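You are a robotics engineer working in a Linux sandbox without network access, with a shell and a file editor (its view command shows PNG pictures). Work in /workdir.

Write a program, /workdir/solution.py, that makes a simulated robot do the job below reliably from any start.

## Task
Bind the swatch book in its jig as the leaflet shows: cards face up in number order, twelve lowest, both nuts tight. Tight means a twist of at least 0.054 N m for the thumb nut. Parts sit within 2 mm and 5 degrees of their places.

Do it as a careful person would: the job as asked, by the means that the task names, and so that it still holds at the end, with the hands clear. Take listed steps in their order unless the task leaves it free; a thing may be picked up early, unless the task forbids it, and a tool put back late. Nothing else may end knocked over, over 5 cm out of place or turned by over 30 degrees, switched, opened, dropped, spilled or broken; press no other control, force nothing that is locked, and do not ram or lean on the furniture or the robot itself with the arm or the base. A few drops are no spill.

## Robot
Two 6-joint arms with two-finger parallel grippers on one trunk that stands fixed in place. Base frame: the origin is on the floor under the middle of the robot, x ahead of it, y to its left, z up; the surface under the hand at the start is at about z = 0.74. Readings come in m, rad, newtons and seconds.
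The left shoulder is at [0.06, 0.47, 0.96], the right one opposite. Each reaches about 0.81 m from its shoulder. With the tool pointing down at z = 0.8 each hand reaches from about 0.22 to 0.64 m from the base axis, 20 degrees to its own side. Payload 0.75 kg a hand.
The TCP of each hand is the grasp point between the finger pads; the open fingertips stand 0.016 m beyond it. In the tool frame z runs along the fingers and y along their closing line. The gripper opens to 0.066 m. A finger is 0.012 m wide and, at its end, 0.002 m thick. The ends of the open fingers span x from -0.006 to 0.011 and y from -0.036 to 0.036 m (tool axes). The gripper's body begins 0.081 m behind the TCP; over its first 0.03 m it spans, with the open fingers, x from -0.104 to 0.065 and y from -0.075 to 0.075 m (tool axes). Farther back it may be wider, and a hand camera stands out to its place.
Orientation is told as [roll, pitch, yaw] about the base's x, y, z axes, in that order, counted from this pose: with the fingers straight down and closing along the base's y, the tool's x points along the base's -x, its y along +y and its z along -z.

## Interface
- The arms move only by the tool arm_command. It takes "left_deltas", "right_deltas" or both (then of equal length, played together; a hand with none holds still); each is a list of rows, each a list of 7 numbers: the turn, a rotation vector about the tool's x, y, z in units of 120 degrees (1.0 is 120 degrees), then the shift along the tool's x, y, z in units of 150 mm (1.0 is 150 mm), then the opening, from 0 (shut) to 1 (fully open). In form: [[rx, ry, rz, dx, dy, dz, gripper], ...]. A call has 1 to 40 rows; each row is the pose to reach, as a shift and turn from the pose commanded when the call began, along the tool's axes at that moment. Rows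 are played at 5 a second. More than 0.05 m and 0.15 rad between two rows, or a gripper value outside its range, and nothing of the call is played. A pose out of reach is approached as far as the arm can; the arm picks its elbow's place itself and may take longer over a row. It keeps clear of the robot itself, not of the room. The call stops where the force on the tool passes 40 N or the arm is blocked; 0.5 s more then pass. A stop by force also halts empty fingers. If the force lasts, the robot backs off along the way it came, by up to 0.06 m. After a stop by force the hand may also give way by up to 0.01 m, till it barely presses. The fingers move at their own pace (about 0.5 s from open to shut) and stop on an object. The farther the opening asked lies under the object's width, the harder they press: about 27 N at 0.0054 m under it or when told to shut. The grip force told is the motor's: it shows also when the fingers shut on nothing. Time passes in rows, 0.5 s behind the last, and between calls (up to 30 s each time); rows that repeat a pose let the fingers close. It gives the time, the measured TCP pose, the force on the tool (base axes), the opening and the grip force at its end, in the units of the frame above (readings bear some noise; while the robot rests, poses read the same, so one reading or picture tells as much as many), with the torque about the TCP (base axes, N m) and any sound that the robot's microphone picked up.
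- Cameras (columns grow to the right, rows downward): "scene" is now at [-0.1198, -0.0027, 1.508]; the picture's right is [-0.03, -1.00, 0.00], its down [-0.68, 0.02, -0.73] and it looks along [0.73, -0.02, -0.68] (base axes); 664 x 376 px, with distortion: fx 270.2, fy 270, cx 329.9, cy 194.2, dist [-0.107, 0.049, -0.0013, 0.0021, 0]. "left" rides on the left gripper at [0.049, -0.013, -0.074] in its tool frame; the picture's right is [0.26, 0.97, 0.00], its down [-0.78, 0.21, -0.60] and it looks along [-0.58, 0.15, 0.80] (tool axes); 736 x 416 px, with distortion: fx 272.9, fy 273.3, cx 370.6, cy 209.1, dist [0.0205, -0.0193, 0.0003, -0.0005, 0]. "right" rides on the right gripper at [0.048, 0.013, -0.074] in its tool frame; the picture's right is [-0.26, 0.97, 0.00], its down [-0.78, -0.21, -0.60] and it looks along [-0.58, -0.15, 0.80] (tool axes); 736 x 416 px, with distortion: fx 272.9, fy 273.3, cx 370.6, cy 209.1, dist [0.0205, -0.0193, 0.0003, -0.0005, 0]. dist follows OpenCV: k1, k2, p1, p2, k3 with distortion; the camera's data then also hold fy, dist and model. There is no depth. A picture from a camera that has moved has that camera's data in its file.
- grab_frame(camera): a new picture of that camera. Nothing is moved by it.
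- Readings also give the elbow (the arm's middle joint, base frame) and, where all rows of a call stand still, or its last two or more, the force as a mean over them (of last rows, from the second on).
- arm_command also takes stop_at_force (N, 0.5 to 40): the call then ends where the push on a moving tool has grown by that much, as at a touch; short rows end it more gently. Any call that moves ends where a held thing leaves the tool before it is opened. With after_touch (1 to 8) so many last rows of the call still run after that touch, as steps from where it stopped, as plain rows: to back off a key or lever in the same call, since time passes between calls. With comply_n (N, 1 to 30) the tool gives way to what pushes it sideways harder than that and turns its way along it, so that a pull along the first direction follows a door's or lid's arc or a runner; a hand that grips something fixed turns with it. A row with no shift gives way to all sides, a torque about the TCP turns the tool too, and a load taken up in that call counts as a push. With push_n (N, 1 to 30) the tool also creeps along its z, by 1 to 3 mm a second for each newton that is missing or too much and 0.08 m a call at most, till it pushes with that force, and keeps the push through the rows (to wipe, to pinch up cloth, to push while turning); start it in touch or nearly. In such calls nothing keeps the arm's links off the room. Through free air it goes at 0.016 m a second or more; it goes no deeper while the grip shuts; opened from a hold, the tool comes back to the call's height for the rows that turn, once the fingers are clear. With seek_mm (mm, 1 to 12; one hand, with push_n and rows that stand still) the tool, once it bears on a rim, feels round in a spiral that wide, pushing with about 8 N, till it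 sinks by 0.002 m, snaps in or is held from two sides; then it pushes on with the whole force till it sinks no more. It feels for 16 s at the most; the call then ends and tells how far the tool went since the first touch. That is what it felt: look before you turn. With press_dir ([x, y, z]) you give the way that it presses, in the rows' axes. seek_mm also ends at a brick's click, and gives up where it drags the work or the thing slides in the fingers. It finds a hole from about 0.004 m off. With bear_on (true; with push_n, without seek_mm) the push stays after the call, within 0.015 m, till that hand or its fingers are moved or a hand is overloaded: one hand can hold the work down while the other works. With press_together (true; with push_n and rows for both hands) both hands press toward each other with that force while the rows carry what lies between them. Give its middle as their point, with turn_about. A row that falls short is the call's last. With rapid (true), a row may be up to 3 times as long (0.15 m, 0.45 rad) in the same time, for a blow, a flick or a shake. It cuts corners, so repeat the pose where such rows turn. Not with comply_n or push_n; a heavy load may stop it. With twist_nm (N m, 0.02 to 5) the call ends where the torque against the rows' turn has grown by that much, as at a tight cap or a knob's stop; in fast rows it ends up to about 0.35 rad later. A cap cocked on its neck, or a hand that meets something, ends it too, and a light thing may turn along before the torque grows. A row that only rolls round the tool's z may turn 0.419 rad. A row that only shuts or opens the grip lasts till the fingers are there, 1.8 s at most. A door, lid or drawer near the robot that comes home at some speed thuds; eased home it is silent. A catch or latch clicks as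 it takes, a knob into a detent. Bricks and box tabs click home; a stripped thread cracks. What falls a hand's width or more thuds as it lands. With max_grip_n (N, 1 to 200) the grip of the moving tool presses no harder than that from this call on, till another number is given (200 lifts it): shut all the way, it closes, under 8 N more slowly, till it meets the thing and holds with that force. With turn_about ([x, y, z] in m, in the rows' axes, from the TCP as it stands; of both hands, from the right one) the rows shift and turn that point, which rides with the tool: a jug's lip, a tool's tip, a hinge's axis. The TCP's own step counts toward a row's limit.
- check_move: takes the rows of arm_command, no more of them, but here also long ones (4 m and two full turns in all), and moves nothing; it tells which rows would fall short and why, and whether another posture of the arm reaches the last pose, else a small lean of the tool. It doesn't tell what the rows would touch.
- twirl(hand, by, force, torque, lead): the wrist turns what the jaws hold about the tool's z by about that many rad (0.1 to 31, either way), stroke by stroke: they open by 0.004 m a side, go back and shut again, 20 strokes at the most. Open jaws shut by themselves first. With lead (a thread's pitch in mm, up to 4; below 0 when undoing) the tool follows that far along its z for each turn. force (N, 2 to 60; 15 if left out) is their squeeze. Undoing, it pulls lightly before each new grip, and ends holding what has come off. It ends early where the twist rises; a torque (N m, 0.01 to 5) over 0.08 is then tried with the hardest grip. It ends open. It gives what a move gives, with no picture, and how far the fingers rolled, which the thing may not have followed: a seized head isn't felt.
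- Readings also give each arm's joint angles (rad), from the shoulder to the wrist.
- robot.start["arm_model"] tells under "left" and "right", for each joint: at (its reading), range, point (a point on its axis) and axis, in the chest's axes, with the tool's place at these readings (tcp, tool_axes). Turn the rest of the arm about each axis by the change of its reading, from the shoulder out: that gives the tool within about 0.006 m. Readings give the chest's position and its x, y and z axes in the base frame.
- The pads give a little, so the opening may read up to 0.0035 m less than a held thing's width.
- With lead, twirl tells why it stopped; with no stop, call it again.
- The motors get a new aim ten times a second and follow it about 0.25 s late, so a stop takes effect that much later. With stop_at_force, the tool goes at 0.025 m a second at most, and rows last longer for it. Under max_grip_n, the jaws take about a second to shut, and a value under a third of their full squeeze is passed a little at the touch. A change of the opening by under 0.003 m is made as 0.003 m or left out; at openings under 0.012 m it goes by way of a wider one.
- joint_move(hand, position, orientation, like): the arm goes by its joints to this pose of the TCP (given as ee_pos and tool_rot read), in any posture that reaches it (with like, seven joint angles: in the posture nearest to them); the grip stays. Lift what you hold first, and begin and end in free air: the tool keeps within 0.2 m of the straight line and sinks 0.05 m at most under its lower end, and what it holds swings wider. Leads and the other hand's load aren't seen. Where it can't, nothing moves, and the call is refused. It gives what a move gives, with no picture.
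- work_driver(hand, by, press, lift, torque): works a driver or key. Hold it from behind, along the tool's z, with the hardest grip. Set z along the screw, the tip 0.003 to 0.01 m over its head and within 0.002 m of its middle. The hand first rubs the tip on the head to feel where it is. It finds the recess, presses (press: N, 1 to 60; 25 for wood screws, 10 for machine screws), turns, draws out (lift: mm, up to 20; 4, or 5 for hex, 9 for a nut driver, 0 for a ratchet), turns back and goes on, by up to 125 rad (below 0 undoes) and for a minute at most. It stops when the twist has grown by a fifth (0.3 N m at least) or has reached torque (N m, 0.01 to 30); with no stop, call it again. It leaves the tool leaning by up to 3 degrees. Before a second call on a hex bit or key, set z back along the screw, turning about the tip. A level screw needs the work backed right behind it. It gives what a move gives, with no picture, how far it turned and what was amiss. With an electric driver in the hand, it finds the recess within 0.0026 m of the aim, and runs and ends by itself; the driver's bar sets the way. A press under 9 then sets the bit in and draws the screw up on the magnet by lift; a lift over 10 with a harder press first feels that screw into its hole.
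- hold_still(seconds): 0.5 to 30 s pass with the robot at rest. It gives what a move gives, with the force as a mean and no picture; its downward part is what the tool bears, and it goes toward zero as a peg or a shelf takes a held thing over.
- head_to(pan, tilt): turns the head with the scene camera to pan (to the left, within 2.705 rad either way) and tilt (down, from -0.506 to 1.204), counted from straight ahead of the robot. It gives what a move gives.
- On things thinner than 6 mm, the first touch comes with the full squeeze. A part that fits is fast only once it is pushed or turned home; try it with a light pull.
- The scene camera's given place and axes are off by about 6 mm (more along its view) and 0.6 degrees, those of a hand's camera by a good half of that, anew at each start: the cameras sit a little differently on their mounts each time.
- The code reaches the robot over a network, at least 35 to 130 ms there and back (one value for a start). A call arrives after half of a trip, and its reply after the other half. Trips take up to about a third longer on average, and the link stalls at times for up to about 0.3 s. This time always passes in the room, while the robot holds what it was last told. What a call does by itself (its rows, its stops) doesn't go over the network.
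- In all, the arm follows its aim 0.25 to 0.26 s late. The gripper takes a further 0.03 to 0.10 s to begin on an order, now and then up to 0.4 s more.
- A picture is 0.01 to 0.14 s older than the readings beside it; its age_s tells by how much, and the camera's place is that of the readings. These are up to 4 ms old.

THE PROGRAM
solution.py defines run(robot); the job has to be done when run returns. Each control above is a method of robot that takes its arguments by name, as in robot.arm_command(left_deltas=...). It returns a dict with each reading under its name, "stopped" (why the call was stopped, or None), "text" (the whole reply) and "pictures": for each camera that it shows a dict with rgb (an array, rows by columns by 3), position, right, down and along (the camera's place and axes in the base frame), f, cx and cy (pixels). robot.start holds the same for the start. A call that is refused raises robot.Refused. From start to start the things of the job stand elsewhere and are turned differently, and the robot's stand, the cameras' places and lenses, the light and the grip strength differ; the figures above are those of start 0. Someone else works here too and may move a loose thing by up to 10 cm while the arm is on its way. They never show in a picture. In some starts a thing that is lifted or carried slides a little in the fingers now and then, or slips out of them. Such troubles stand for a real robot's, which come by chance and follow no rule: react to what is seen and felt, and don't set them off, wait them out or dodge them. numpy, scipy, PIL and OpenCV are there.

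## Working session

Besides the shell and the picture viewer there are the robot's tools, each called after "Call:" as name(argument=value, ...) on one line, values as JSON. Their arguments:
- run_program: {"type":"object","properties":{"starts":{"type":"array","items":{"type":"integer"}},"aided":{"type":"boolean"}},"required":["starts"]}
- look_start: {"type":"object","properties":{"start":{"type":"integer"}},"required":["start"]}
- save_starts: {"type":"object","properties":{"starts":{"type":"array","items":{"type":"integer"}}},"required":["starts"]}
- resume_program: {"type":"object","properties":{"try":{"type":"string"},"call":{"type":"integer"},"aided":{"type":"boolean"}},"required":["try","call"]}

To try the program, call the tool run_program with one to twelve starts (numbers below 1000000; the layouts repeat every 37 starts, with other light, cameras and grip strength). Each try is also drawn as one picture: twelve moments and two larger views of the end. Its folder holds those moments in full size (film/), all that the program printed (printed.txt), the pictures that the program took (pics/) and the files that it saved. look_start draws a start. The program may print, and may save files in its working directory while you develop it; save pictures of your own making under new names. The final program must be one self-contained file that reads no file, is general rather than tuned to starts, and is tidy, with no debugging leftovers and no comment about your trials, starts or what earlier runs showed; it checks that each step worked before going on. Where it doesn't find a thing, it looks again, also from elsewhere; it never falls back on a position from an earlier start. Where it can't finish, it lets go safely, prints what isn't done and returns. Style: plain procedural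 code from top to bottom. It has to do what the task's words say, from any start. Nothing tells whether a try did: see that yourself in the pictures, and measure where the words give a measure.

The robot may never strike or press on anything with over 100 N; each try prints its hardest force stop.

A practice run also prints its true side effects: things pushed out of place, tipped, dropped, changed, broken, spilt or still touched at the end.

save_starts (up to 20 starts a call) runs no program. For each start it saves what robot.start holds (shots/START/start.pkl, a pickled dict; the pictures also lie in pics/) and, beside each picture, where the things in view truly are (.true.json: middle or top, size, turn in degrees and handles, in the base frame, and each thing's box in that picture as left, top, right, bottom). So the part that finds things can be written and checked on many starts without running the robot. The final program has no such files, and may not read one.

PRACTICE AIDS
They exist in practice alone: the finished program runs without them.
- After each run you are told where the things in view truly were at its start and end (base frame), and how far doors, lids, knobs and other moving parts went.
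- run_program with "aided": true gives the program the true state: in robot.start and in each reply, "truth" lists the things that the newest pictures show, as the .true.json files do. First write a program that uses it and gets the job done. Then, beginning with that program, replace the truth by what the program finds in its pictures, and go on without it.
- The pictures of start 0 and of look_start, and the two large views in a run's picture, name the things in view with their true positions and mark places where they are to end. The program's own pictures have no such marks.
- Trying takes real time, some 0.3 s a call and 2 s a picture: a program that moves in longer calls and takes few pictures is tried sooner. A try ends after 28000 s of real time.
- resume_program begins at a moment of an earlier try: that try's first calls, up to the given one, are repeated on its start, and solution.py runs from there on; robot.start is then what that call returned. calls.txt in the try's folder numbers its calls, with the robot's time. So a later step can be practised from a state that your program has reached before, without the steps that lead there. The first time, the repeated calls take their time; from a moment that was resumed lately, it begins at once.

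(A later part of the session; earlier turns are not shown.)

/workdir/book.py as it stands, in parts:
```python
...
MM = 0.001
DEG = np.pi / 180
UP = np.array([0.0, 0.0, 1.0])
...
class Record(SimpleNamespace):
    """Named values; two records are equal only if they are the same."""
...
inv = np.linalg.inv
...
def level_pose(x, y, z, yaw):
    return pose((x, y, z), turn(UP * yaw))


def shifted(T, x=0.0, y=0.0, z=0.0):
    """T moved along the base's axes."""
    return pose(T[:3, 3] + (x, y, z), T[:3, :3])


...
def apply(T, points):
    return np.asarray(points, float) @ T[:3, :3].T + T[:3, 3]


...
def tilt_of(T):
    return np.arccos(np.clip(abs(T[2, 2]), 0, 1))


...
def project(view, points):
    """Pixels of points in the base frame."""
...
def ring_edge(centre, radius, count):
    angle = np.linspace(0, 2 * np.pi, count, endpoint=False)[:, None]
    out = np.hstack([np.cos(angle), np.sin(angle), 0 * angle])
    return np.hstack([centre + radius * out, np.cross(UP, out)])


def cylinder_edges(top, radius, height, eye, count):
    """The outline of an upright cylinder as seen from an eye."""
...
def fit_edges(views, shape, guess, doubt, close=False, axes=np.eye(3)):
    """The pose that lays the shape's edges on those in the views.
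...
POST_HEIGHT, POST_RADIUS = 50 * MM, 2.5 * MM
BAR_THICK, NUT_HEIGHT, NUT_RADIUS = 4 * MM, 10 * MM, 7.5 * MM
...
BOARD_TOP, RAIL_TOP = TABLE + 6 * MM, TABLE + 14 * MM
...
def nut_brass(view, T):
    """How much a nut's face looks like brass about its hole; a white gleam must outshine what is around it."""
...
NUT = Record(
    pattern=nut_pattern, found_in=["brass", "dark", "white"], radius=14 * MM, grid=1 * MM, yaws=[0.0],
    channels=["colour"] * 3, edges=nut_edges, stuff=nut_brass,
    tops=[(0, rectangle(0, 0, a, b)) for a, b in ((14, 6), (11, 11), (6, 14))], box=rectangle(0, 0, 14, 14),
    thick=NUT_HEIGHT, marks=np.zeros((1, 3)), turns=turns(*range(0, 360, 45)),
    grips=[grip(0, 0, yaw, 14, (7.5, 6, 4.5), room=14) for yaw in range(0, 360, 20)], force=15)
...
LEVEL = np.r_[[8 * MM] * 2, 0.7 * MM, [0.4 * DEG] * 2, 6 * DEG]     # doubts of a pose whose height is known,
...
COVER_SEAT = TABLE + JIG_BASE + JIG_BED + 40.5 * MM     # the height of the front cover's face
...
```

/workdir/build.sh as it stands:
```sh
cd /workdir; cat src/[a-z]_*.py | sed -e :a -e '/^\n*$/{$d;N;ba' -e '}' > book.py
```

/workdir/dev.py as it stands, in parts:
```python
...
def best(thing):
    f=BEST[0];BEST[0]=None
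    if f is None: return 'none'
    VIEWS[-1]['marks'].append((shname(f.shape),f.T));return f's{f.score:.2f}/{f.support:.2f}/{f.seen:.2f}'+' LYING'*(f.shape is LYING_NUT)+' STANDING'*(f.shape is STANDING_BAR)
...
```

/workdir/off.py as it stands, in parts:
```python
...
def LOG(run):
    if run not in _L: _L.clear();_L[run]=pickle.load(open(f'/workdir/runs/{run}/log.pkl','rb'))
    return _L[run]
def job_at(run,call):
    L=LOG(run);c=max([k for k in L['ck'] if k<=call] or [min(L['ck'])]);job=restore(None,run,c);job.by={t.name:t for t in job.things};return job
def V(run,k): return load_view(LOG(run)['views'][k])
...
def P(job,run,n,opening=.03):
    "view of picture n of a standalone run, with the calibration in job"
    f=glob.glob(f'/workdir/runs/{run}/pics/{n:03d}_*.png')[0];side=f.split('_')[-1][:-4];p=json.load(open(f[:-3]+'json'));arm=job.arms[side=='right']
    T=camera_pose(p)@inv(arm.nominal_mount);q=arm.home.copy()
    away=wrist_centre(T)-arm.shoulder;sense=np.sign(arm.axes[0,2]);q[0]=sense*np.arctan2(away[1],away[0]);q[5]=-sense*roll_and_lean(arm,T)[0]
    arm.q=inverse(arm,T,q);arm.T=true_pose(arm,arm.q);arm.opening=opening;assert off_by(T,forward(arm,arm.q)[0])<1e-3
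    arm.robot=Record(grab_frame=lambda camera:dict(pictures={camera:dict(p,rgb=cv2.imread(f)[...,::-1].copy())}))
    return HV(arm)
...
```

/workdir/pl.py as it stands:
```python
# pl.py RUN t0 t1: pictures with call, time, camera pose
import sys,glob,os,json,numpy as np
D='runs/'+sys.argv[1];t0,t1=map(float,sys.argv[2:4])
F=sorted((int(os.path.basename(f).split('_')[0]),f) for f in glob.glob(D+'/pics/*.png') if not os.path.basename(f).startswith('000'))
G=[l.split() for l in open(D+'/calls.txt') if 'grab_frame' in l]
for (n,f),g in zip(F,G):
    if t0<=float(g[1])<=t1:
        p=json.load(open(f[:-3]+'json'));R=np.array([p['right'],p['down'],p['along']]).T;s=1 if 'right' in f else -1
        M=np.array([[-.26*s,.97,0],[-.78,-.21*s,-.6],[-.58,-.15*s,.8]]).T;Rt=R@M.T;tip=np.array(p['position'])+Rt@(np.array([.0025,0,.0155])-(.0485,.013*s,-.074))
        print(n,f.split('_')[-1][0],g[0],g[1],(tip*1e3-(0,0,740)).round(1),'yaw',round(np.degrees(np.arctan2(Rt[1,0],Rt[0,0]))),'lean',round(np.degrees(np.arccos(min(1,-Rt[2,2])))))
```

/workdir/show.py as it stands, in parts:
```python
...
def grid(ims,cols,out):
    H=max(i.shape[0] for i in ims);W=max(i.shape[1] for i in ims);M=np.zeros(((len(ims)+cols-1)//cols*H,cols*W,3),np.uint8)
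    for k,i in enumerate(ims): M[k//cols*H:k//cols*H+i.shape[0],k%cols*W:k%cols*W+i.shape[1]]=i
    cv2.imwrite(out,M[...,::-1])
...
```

```bash
cd /workdir && sed -n 1,60p src/b_arm.py; grep -h -A14 "PULL True" runs/040_start172/log.txt | cut -c1-210 | head -34
```

```text
# ---------------------------------------------------------------- the arms

JOINTS = [0, 1, 3, 4, 5, 6]                     # the third of the seven readings is no joint
FINGERS_DOWN = np.diag([1.0, -1.0, -1.0])       # tool axes at yaw 0
WRIST = 0.2                                     # from the wrist's centre to the TCP
REACH = 0.592                                   # from the shoulder to the wrist's centre, elbow still bent
STRAIGHT_ARM = 0.604
FULL_OPENING = 0.066
TIP = np.array([3.5, 0.0, 15.5]) * MM           # middle between the fingertips, tool frame
NUT_AXIS = np.array([2.5, 0.0, 15.5]) * MM      # where the axis of a held nut passes between them
FREE_AIR = TABLE + 0.1                          # over the posts and nuts of the book in its jig


def read_pose(reply, side):
    R = Rotation.from_euler("xyz", reply[side + "_tool_rot"]).as_matrix() @ np.diag([-1.0, 1.0, -1.0])
    return pose(reply[side + "_ee_pos"], R)


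def camera_pose(picture):
    axes = np.stack([picture["right"], picture["down"], picture["along"]], 1)
    return pose(picture["position"], Rotation.from_matrix(axes).as_matrix())


def make_arm(robot, side):
    start = robot.start
    model, chest = start["arm_model"][side], np.array(start["chest position"])
    arm = Record(robot=robot, side=side, home=np.array(model["at"])[JOINTS],
                 limits=np.array(model["range"])[JOINTS], points=np.array(model["point"])[JOINTS] + chest,
                 axes=unit(np.array(model["axis"])[JOINTS]),
                 tool=pose(model["tcp"] + chest, Rotation.from_matrix(np.array(model["tool_axes"]).T).as_matrix()),
                 aim=read_pose(start, side), grip=FULL_OPENING, held=None, in_hand=None, adrift=False, shortfalls=[])
    arm.shoulder = arm.points[1]
    arm.nominal_mount = inv(arm.aim) @ camera_pose(start["pictures"][side])
    set_errors(arm, np.zeros(18))
    # A joint rests at its aim minus bias, and short of that by slack; both are learnt on the way.
    arm.bias, arm.slack = np.array([[0, -0.4, 0.3, 0, -0.2, 0], [0.3, 0.7, 0.55, 0.2, 0.25, 0.3]]) * DEG
    arm.rest = arm.bias.copy()
    take_reading(arm, start)
    return arm


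def set_errors(arm, errors):
    """Take on 18 corrections: of the arm's footing, of its joints' zeros and of its camera's mount."""
    arm.footing = nudged(pose(arm.shoulder), errors[:6]) @ pose(-arm.shoulder)
    arm.errors, arm.zeros = errors, errors[6:12]
    arm.mount = nudged(arm.nominal_mount, errors[12:])


def forward(arm, q):
    """The tool's pose at joint angles q, and the Jacobian there."""
    T, axes, points = np.eye(4), np.empty((6, 3)), np.empty((6, 3))
    for k in range(6):
        axes[k], points[k] = T[:3, :3] @ arm.axes[k], T[:3, :3] @ arm.points[k] + T[:3, 3]
        R = turn(arm.axes[k] * (q[k] - arm.home[k]))
        T = T @ pose(arm.points[k] - R @ arm.points[k], R)
    T = T @ arm.tool
    return T, np.vstack([np.cross(axes, T[:3, 3] - points).T, axes.T])


def inverse(arm, T, q, zeros=0.0):
[691 1094s r1355 v160] PULL True [ 1.1  -0.42  4.49]
[703 1109s r1377 v160] rollback drift [ 0.2   0.22 -4.06] bias [ 0.   -0.36 -0.89  0.12  0.35 -0.  ]
[714 1122s r1383 v161] slow left 2.5 2.7 1.7 1.4 0.8 7.1 2.0 2.5 1.4 0.7 q [[0.1, 0.56, -1.5, -0.16, 1.24, -0.3], [0.1, -0.06, -0.73, -0.17, 0.54, 0.23], [-0.05, -0.12, -0.32, 0.15, 0.18, 0.25], [-0.09, -0.01, 
[714 1122s r1383 v161] settle 10 calls [-0.58  0.38 -0.08]
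[716 1123s r1389 v161] gripnut s0.97/0.97/1.00 d [-0.27  0.44  0.  ] in tool [-1.17  0.57]
[717 1127s r1416 v161] turn seat 83.9 idle 0.060 [0.07] nut [407.05  63.31  88.17] y-0.0 t0.0 tips 84.3->83.7 xy [ 1.33 -0.9 ] open 13.8 F32.7
[720 1132s r1432 v161] rollback drift [7.76 1.91 7.25] bias [ 0.67 -0.38  1.03  0.25 -1.06 -0.05]
[737 1158s r1626 v162] slow left 9.7 3.8 8.2 8.1 4.5 4.1 4.1 6.8 6.6 5.0 4.2 4.0 4.5 5.2 5.2 4.6 q [[-0.6, -0.9, -0.27, -0.2, -0.67, 0.1], [-0.04, -1.18, 0.36, 0.18, 0.02, -0.03], [-0.37, -0.41, -1.16, -0.42, 0
[737 1158s r1626 v162] settle 16 calls [ 0.83 -2.78  8.78]
[739 1160s r1642 v162] TROUBLE the fingers have missed the first nut; trying again
[739 1160s r1642 v162] CHECKPOINT upset real 1642s
[745 1176s r1662 v164] close front cover 0.80 s0.80/0.80/0.33 [427.59   6.66  68.53] y91.3 t0.0  true [435.   6.  67.] y91.0 t0
[754 1191s r1703 v164] rollback drift [-17.78  -7.24 -20.72] bias [-0.28  0.74 -0.44  0.06  0.18  0.13]
[755 1191s r1705 v165] TROUBLE the first nut is not on its post; trying again
[755 1191s r1705 v165] CHECKPOINT upset real 1705s
--
[932 1440s r2319 v186] PULL True [-0.19 -0.91  4.53]
[944 1454s r2355 v186] rollback drift [ 0.52  0.46 -5.59] bias [ 0.18 -0.85 -0.18  0.23 -0.02  0.2 ]
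[956 1468s r2363 v187] slow left 2.3 2.6 1.4 0.9 3.6 3.9 3.0 2.5 2.8 1.8 0.3 q [[0.03, 0.18, -0.99, 0.2, 0.8, 0.08], [0.03, -0.13, -0.59, -0.11, 0.37, 0.08], [0.06, 0.24, -0.38, 0.09, 0.1, 0.04], [0.01, -0.25, 
[956 1468s r2363 v187] settle 11 calls [-0.05  0.18  0.43]
[958 1470s r2368 v187] gripnut s0.93/0.93/1.00 d [-0.71  0.17  0.  ] in tool [-2.22  1.18]
[959 1473s r2402 v187] turn seat 83.9 idle 0.059 [0.06] nut [438.56  66.87  88.17] y-0.0 t0.0 tips 85.6->85.0 xy [ 2.73 -1.59] open 13.8 F32.8
[962 1478s r2410 v187] rollback drift [-0.64 -1.25 -5.95] bias [ 0.13 -1.5   1.05  0.25 -0.69  0.09]
[973 1489s r2419 v188] slow left 1.7 2.9 2.6 2.8 0.9 1.3 1.2 1.1 1.3 1.0 q [[-0.12, -0.45, 0.09, 0.22, -0.01, 0.02], [0.14, -0.34, -0.11, -0.01, -0.18, 0.12], [-0.15, -0.23, 0.35, -0.04, 0.22, -0.06], [-0.04, 0
[973 1489s r2419 v188] settle 10 calls [ 0.64 -0.63  1.21]
[975 1491s r2425 v188] gripnut s0.92/0.92/1.00 d [-1.5   0.82  0.  ] in tool [0.26 0.23]
[976 1494s r2459 v188] turn seat 83.9 idle 0.060 [0.06] nut [439.79  66.1   87.46] y-0.0 t0.0 tips 82.1->81.8 xy [-0.96  0.38] open 13.5 F32.9
[979 1499s r2468 v188] rollback drift [-1.23 -2.25 -1.78] bias [ 0.15 -1.49  1.5   0.13 -1.04  0.12]
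[986 1506s r2472 v189] settle 6 calls [-0.21  0.51  0.46]
[988 1508s r2479 v189] gripnut s0.93/0.93/1.00 d [0.27 0.27 0.  ] in tool [ 0.58 -0.09]
[989 1511s r2514 v189] turn seat 83.9 idle 0.060 [0.06] nut [439.11  66.74  86.75] y-0.0 t0.0 tips 81.3->80.4 xy [-0.69  1.01] open 13.8 F33.8
```

```bash
cd /workdir; cat res.sh; cat main_dev.py | head -60
```

```text
sh build.sh; sed "s/^RESUME=None/RESUME=('$1',$2)/" main_dev.py > solution.py
import sys,os
sys.path.insert(0,'/workdir')
from dev import *
RESUME=None
def run(robot):
    watch(robot);job=restore(robot,*RESUME) if RESUME else make_job(robot)
    try:
        if not RESUME:
            persist(job,None,find_things,attempts=2);checkpoint(job,'found')
        elif job.upset: recover(job,job.upset)
        if not job.back.placed:
            persist(job,job.jig,draw_jig,attempts=8);checkpoint(job,'drawn')
        for part in job.parts:
            if not part.placed:
                persist(job,part,fit_part,part,attempts=12);checkpoint(job,part.name)
            if part.shape in (BAR,NUT) and not(part is not job.nuts[1] and job.parts[job.parts.index(part)+1].placed):
                persist(job,job.jig,square_book,part,attempts=3);checkpoint(job,'squared')
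        for thing in job.homes:
            persist(job,thing,push_back,thing,attempts=3);checkpoint(job,'back '+thing.name)
        persist(job,None,withdraw,attempts=3);log('DONE');print('DONE')
    except Exception:
        failed()
        try: withdraw(job)
        except Exception: pass
    finally:
        save()
```

```bash
cd /workdir && python pl.py 049_start308 1950 2600 | cut -c1-64 | tail -42 | paste - -; sed -n 130,215p src/c_vision.py
```

```text
1538 r 1470 2110.2 [ 313.1 -363.5  216.4] yaw -159 lean 2	1540 r 1472 2112.9 [ 343.2 -257.1   59.2] yaw -175 lean 3
1542 r 1474 2117.3 [ 344.1 -265.8   70.4] yaw -112 lean 3	1545 r 1477 2121.6 [ 345.7 -262.9   51.5] yaw -102 lean 3
1550 r 1481 2136.8 [377.6 -98.4 173.7] yaw -163 lean 2	1552 r 1483 2140.8 [ 392.9 -110.6  172.9] yaw -98 lean 2
1554 r 1485 2146.9 [373.1 -73.9 173.4] yaw 147 lean 2	1556 r 1487 2154.3 [ 419.  -113.8  174.3] yaw -53 lean 2
1558 r 1489 2159.9 [ 312.3 -364.7  216.2] yaw -159 lean 2	1560 r 1491 2162.6 [ 342.8 -257.    58.7] yaw -175 lean 3
1562 r 1493 2167.3 [ 341.9 -266.    73.9] yaw -111 lean 3	1564 r 1495 2172.0 [ 308.3 -263.5  141. ] yaw -175 lean 2
1566 r 1497 2176.6 [ 324.8 -299.   151.5] yaw -111 lean 1	1568 r 1499 2181.1 [ 344.8 -262.2   50.8] yaw -102 lean 3
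1572 r 1503 2195.8 [377.9 -99.7 173.2] yaw -163 lean 2	1574 r 1505 2199.8 [ 392.7 -111.   172.6] yaw -98 lean 2
1576 r 1507 2205.9 [371.6 -74.9 174.6] yaw 147 lean 2	1578 r 1509 2213.5 [ 420.  -114.3  174.2] yaw -53 lean 2
1580 r 1511 2219.0 [ 314.  -364.8  217.2] yaw -159 lean 2	1582 r 1513 2221.8 [ 343.8 -257.9   63. ] yaw -175 lean 3
1584 r 1515 2226.0 [ 343.5 -265.2   72.5] yaw -111 lean 3	1587 r 1518 2230.5 [ 347.4 -262.7   53.5] yaw -102 lean 3
1592 r 1522 2245.8 [377.4 -99.7 173.2] yaw -163 lean 2	1594 r 1524 2249.8 [ 394.4 -111.5  173. ] yaw -98 lean 2
1596 r 1526 2255.9 [371.5 -74.3 173.2] yaw 147 lean 2	1598 r 1528 2263.6 [ 418.  -113.3  173.3] yaw -53 lean 2
1600 r 1530 2269.1 [ 314.6 -365.1  215.4] yaw -158 lean 2	1602 r 1532 2271.8 [ 344.  -259.1   57.6] yaw -175 lean 3
1604 r 1534 2276.5 [ 343.9 -266.3   74.3] yaw -111 lean 3	1606 r 1536 2281.3 [ 309.3 -263.4  138.9] yaw -175 lean 2
1608 r 1538 2285.8 [ 324.6 -298.5  150.6] yaw -111 lean 1	1610 r 1540 2290.0 [ 346.6 -261.4   51. ] yaw -102 lean 3
1614 r 1544 2305.3 [377.3 -98.4 174.5] yaw -163 lean 2	1616 r 1546 2309.3 [ 393.7 -111.6  173.5] yaw -98 lean 2
1618 r 1548 2315.5 [371.3 -74.3 173.7] yaw 147 lean 2	1620 r 1550 2323.1 [ 417.7 -112.5  174.5] yaw -53 lean 2
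1622 r 1552 2328.6 [ 311.6 -364.4  216. ] yaw -159 lean 2	1624 r 1554 2331.3 [ 342.6 -258.7   59.7] yaw -176 lean 3
1626 r 1556 2335.8 [ 342.9 -264.7   73.7] yaw -111 lean 3	1628 r 1558 2340.6 [ 309.  -263.9  141.8] yaw -175 lean 2
1630 r 1560 2345.6 [ 325.3 -298.3  150.6] yaw -111 lean 2	1632 r 1562 2349.5 [ 347.5 -261.8   53.8] yaw -102 lean 3
    near = ((ring[:, :2] - top[:2]) * (eye[:2] - ring[:, :2])).sum(1) > 0
    ring[near, :3] -= down
    spacing = 2 * np.pi * radius / count * norm(eye - top) / max(norm((eye - top)[:2]), 1 * MM)
    side = radius * unit(np.cross(UP, eye - top))
    if spacing > height / 2:
        return ring
    return np.vstack([ring, line_edge(top - side, top - side - down, spacing),
                      line_edge(top + side - down, top + side, spacing)])


def box_edges(x0, x1, y0, y1, z=0.0, eye=None, depth=0.0, spacing=3 * MM):
    """The rim of a rectangle; with an eye, the outline of the box of that depth under it."""
    corners = np.array([[x1, y0, z], [x1, y1, z], [x0, y1, z], [x0, y0, z]])
    edges = []
    for a, b in zip(corners, np.roll(corners, -1, 0)):
        near = eye is not None and np.cross(b - a, UP) @ (eye - a) > 0
        edges.append(line_edge(a - UP * depth * near, b - UP * depth * near, spacing))
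    return np.vstack(edges)


def flipped(edges):
    return edges * (1, 1, 1, -1, -1, -1)


def measure_edges(view, name, edges, T, radius):
    """Look for edges in a channel, within a radius of where pose T has them.

    Gives, for the points in sight, their places in the shape, their pixels as found, their normals and strengths.
    """
    at = project(view, apply(T, edges[:, :3]))
    along = unit(project(view, apply(T, edges[:, :3] + 0.1 * MM * edges[:, 3:])) - at)
    normal = np.stack([along[:, 1], -along[:, 0]], 1)
    offsets = np.arange(-radius - 1, radius + 1.01, 0.5)
    pixels = at[:, None] + normal[:, None] * offsets[:, None]
    free, profile = unhidden(view, pixels), sample(channel(view, name), pixels)
    slope = profile[:, 2:] - profile[:, :-2]
    slope = (norm(slope, axis=2) if name == "colour" else slope) * (free[:, 2:] & free[:, :-2]) / CONTRAST
    nearness = 1 - 0.6 * (offsets[2:-2] / radius) ** 2
    crest = (slope[:, 1:-1] >= slope[:, :-2]) & (slope[:, 1:-1] >= slope[:, 2:])
    k = (np.tanh(slope[:, 1:-1] / 3) * crest * nearness).argmax(1) + 1
    low, peak, high = (slope[np.arange(len(k)), k + d] for d in (-1, 0, 1))
    offset = offsets[k + 1] + np.clip(0.25 * (low - high) / np.minimum(low - 2 * peak + high, -1e-6), -0.5, 0.5)
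    middle = len(offsets) // 2
    seen = free[:, middle - 3:middle + 4].all(1)
    return Record(view=view, points=edges[seen, :3], pixels=(at + normal * offset[:, None])[seen], normals=normal[seen],
                  strength=(peak * crest[np.arange(len(k)), k - 1])[seen], count=len(edges))


def fit_edges(views, shape, guess, doubt, close=False, axes=np.eye(3)):
    """The pose that lays the shape's edges on those in the views.

    doubt is the guess's standard error along and about the axes.
    The result also tells what share of the edges is in sight, what share of those was found, and the fit's information.
    Of three kinds of edges one may be missing.  Close by, edges are sought farther off and any kind may be out of sight.
    """
    T, kinds = guess, len(shape.channels)
    swell = np.zeros(kinds)                     # by how many pixels each channel's high areas spread
    frame = block_diag(axes, axes, np.eye(kinds))
    prior = frame @ np.diag(np.r_[doubt, [0.4] * kinds] ** -2.0) @ frame.T
    for radius in (14, 9, 5, 3, 2, 2) if close else (8, 5, 3, 2, 2):
        found = [measure_edges(view, name, edges, T, radius) for view in views
                 for name, edges in zip(shape.channels, shape.edges(apply(inv(T), view.T[:3, 3])))]
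        strength = np.concatenate([f.strength for f in found])
        kind = np.eye(kinds)[np.concatenate([np.full(len(f.points), k % kinds) for k, f in enumerate(found)])]
        if len(strength) < 6:
            return Record(T=guess, seen=0.0, support=0.0, information=prior[:6, :6])

        def misses(T):
            return kind @ swell + np.concatenate([((project(f.view, apply(T, f.points)) - f.pixels) * f.normals).sum(1)
                                                  for f in found])

        miss = misses(T)
        J = np.column_stack([(misses(nudged(T, step)) - miss) / 1e-5 for step in 1e-5 * np.eye(6)] + [kind])
        for scale in (radius / 2, radius / 3, radius / 4):
            weight = np.clip(strength, 0, 1) ** 2 / (1 + (miss / scale) ** 2) ** 2 / (2 * scale) ** 2
            information = J.T @ (J * weight[:, None])
            step = -np.linalg.solve(information + prior, J.T @ (weight * miss) + prior @ np.r_[difference(T, guess), swell])
            T, swell = nudged(T, step), swell + step[6:]
            miss = misses(T)
    good = (np.abs(miss) < 1.0 + 0.4 * (close or len(views) > 1)) & (strength > 0.5)
    support = np.sort((good @ kind + 1 + 3 * close) / (kind.sum(0) + 2 + 2 * close))[kinds // 3]
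    return Record(T=T, seen=len(good) / sum(f.count for f in found),
                  support=(support + good.mean()) / 2 if close else support,
                  information=inv(inv(information + prior)[:6, :6]) - prior[:6, :6])
```

```bash
cd /workdir && cat > t54.py <<'E'
from off import *
run='049_start308';job=job_at(run,9999);nut=job.nuts[1]
for p in job.parts[:-1]:
    if p.T is None: p.T=job.jig.T
def collar_edges(r,d):
    return lambda eye:[cylinder_edges(-UP*d,NUT_RADIUS,NUT_HEIGHT-d-.3*MM,eye,32),ring_edge(np.zeros(3),r,32),ring_edge(np.zeros(3),POST_RADIUS+.2*MM,16)]
ims=[]
for n in (1507,1540,1542,1545,1560,1562,1568,1584,1587,1610,1632,1119,1121,1124):
    v=P(job,run,n,.028);out=[]
    G=level_pose(.343,-.263,BOARD_TOP+.010,0) if n>1200 else level_pose(.392,-.060,COVER_SEAT+.01,0)
    doubt=np.r_[LEVEL[:3],.4*DEG,.4*DEG,.1*DEG];best=None
    for e in (nut_edges,collar_edges(5.8*MM,2.2*MM),collar_edges(5.3*MM,2.2*MM),collar_edges(5.5*MM,1.5*MM),collar_edges(5.5*MM,3*MM)):
        f=max((fit_edges([v],Record(channels=['colour']*3,edges=e),shifted(G,x*MM,y*MM),doubt,True) for x in (-6,-3,0,3,6) for y in (-6,-3,0,3,6)),key=lambda f:f.support*min(1,f.seen/.25))
        out.append(f'{f.support:.2f} {(f.T[:3,3]*1e3-(0,0,740)).round(1)}'if len(out)<2 else f'{f.support:.2f}')
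        if len(out)==2: best=f;E=e
    print(n,' | '.join(out),'stuff %.2f'%nut_brass(v,best.T))
    c=project(v,best.T[None,:3,3])[0].round().astype(int);im=cv2.copyMakeBorder(v.lens['rgb'][...,::-1],50,50,50,50,0)[c[1]+10:c[1]+90,c[0]+10:c[0]+90]
    im=cv2.resize(im,None,fx=3,fy=3,interpolation=cv2.INTER_CUBIC)
    for ed in E(apply(inv(best.T),v.T[:3,3])):
        for p in project(v,apply(best.T,ed[:,:3])): cv2.circle(im,tuple(((p-c+40)*3+1).round().astype(int)),1,(255,0,255),-1)
    ims.append(im)
grid(ims,7,'pics/m.png')
E
python t54.py
```

```text
1507 0.60 [ 341.1 -270.3   15.9] | 0.93 [ 341.4 -269.3   16. ] | 0.67 | 0.88 | 0.91 stuff 0.98
1540 0.99 [ 341.3 -269.9   15.9] | 0.93 [ 341.5 -270.    16. ] | 0.82 | 0.91 | 0.91 stuff 0.96
1542 0.59 [ 341.  -270.1   16. ] | 0.93 [ 341.4 -269.3   16. ] | 0.62 | 0.92 | 0.94 stuff 0.86
1545 0.60 [ 341.6 -270.2   15.9] | 0.94 [ 341.1 -269.3   16.1] | 0.70 | 0.92 | 0.94 stuff 0.92
1560 0.81 [ 341.5 -269.8   16. ] | 0.94 [ 341.7 -269.8   16. ] | 0.85 | 0.91 | 0.93 stuff 0.97
1562 0.64 [ 341.4 -270.3   15.9] | 0.94 [ 341.3 -269.4   16. ] | 0.75 | 0.94 | 0.96 stuff 0.84
1568 0.55 [ 341.3 -270.4   15.9] | 0.93 [ 341.1 -269.4   16.1] | 0.63 | 0.83 | 0.89 stuff 0.90
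1584 0.68 [ 341.5 -270.1   15.9] | 0.96 [ 341.4 -269.4   16. ] | 0.73 | 0.92 | 0.97 stuff 0.91
1587 0.60 [ 341.1 -269.9   16. ] | 0.93 [ 341.6 -269.    16.1] | 0.69 | 0.87 | 0.95 stuff 0.88
1610 0.57 [ 341.5 -270.2   15.9] | 0.94 [ 341.3 -269.3   16.1] | 0.66 | 0.80 | 0.88 stuff 0.96
1632 0.56 [ 341.5 -270.2   15.9] | 0.93 [ 341.4 -269.3   16.1] | 0.71 | 0.89 | 0.92 stuff 0.91
1119 0.80 [395.  -63.3  78.5] | 0.76 [398.1 -63.4  78.5] | 0.71 | 0.72 | 0.71 stuff 0.41
1121 0.77 [394.2 -63.9  78.5] | 0.94 [394.6 -62.9  78.5] | 0.78 | 0.93 | 0.94 stuff 0.94
1124 0.74 [394.3 -63.7  78.5] | 0.91 [394.6 -62.9  78.5] | 0.70 | 0.73 | 0.72 stuff 0.95
```

View /workdir/pics/m.png

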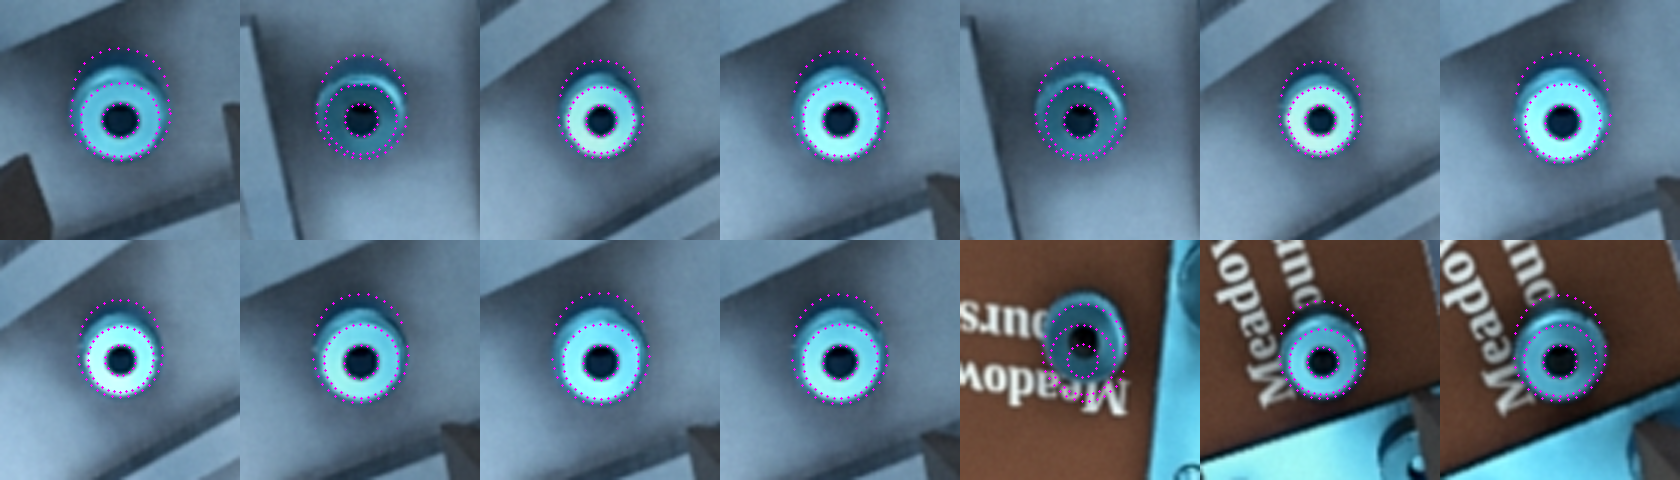

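```bash
cd /workdir && cat > t55.py <<'E'
from off import *
from multiprocessing import Pool
def collar_edges(r,d):
    return lambda eye:[cylinder_edges(-UP*d,NUT_RADIUS,NUT_HEIGHT-d-.3*MM,eye,32),ring_edge(np.zeros(3),r,32),ring_edge(np.zeros(3),POST_RADIUS+.2*MM,16)]
C=Record(channels=['colour']*3,edges=collar_edges(5.8*MM,2.5*MM))
def one(run):
    L=LOG(run);out=[]
    for k,d in enumerate(L['views']):
        for m in d['marks']:
            if isinstance(m[0],str) and m[0]=='NUT' and d['tag'] in('view_of',) and tilt_of(m[1])<.1:
                v=V(run,k);doubt=np.r_[LEVEL[:3],.4*DEG,.4*DEG,.1*DEG]
                a,b=(fit_edges([v],S,m[1],doubt,True) for S in (NUT,C))
                if a.seen>.2: out.append(f'{a.support:.2f}/{b.support:.2f}'+'!'*int(b.support>a.support+.1))
    return run+' '+' '.join(out)
with Pool(4) as p:
    for s in p.imap(one,'031_start27 033_start39 038_start149 038_start162 038_start184 040_start164 040_start172 040_start180 046_start301 046_start303 047_start304 047_start305 047_start306 047_start307 048_start304 048_start305 048_start306 048_start307 039_start4 039_start9 039_start28 039_start30'.split()): print(s[:330])
E
python t55.py
```

```text
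031_start27 0.85/0.60 0.86/0.47 0.96/0.77 0.96/0.75 0.93/0.65 0.92/0.66 0.89/0.64 0.97/0.68 0.96/0.67 0.90/0.73 0.95/0.66 0.89/0.67 0.90/0.64 0.90/0.64 0.89/0.58 0.88/0.50
033_start39 1.00/0.88 1.00/0.86 0.98/0.70 0.97/0.56 0.98/0.65 0.98/0.74 0.95/0.51 0.94/0.64
038_start149 0.99/0.79 0.99/0.79 0.99/0.81 0.84/0.56 0.79/0.52 0.95/0.77
038_start162 0.99/0.81 0.34/0.28 0.39/0.44 1.00/0.85 1.00/0.84 0.99/0.91 0.96/0.77 1.00/0.83 0.98/0.79 0.98/0.88 1.00/0.80 1.00/0.82
038_start184 0.99/0.80 0.61/0.48 0.40/0.36 0.99/0.76 0.98/0.58 1.00/0.82 0.94/0.60 0.84/0.52 0.94/0.66 0.91/0.57 0.92/0.42 0.79/0.56
040_start164 0.99/0.69 0.39/0.42 0.35/0.24 0.99/0.78 0.99/0.77 0.97/0.81 0.98/0.76 0.87/0.61 0.84/0.54 0.96/0.75 0.99/0.78 0.93/0.57 0.82/0.53 0.92/0.68
040_start172 0.97/0.71 0.97/0.69 0.97/0.60 0.90/0.51 0.94/0.80 0.83/0.63 0.96/0.76 0.96/0.69 0.94/0.57
040_start180 0.99/0.82 0.99/0.83 1.00/0.81 0.96/0.74 0.86/0.51 0.93/0.57
046_start301 0.99/0.78 0.99/0.85 0.99/0.71 0.88/0.54 0.94/0.55 0.99/0.58 0.96/0.80 0.95/0.56 0.84/0.55 0.94/0.63
046_start303 0.56/0.46 0.45/0.41 0.55/0.60 0.50/0.59 0.99/0.78 0.40/0.48 0.43/0.46 0.64/0.67 0.51/0.45 0.99/0.84 1.00/0.82 0.99/0.83 1.00/0.81 0.98/0.79
047_start304 0.99/0.82 0.99/0.81 0.99/0.74 0.96/0.70 0.94/0.75 0.93/0.68
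047_start305 0.95/0.80 0.52/0.51 0.98/0.76 1.00/0.80 1.00/0.63 0.95/0.50 0.95/0.65 0.99/0.70 0.97/0.84
047_start306 0.43/0.50 0.91/0.51 0.99/0.82 0.54/0.97! 0.87/0.94 0.88/0.97 0.60/0.98! 0.99/0.93 0.76/0.52 0.91/0.81 0.92/0.85 0.82/0.92! 0.90/0.90 0.87/0.84 0.97/0.88 0.91/0.93 0.87/0.90 0.85/0.82 0.95/0.95 0.87/0.85 0.91/0.90 0.91/0.88 0.91/0.89
047_start307 0.99/0.73 1.00/0.78 0.88/0.58 0.83/0.56 0.91/0.79 0.97/0.73 0.98/0.70 0.91/0.51 0.92/0.74
048_start304 0.99/0.81 0.99/0.80 0.91/0.71 0.52/0.94! 0.56/0.97! 0.70/0.94! 1.00/0.80
048_start305 0.95/0.79 0.99/0.82 0.88/0.56 0.72/0.98! 0.94/0.92 1.00/0.80
048_start306 0.99/0.80 0.92/0.53 0.63/0.54 0.59/0.51 0.60/0.54 0.39/0.36 0.50/0.55 0.59/0.62 0.48/0.53 0.98/0.80 0.88/0.55 0.66/0.98! 0.99/0.91 0.99/0.80
048_start307 0.97/0.76 0.99/0.74 0.84/0.41 0.55/0.97! 0.98/0.99 0.93/0.86 0.99/0.79
039_start4 0.93/0.76 0.56/0.53 0.39/0.46 0.45/0.40 0.34/0.34 1.00/0.78 0.88/0.57 1.00/0.78 0.99/0.79 0.99/0.81 0.99/0.79 1.00/0.85 0.99/0.80 1.00/0.80 1.00/0.79 1.00/0.78 0.99/0.77 1.00/0.78
039_start9 0.96/0.80 0.48/0.47 0.99/0.76 0.99/0.77 0.06/0.06 0.99/0.82 0.98/0.73 0.99/0.76 0.96/0.81 0.99/0.77 0.99/0.80 1.00/0.78 0.99/0.82 1.00/0.78 0.99/0.81 1.00/0.79 0.95/0.79 1.00/0.79
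039_start28 0.99/0.81 0.99/0.80 0.99/0.81 1.00/0.81 0.95/0.70 1.00/0.85 1.00/0.85 0.36/0.36 0.98/0.84 1.00/0.82 0.99/0.94 0.97/0.80 1.00/0.80 0.97/0.79 0.99/0.86
039_start30 0.99/0.80 0.99/0.83 1.00/0.82 0.91/0.90 0.49/0.94! 1.00/0.78 1.00/0.83 0.92/0.96 1.00/0.82 1.00/0.82 0.68/0.96! 0.56/0.96!
```

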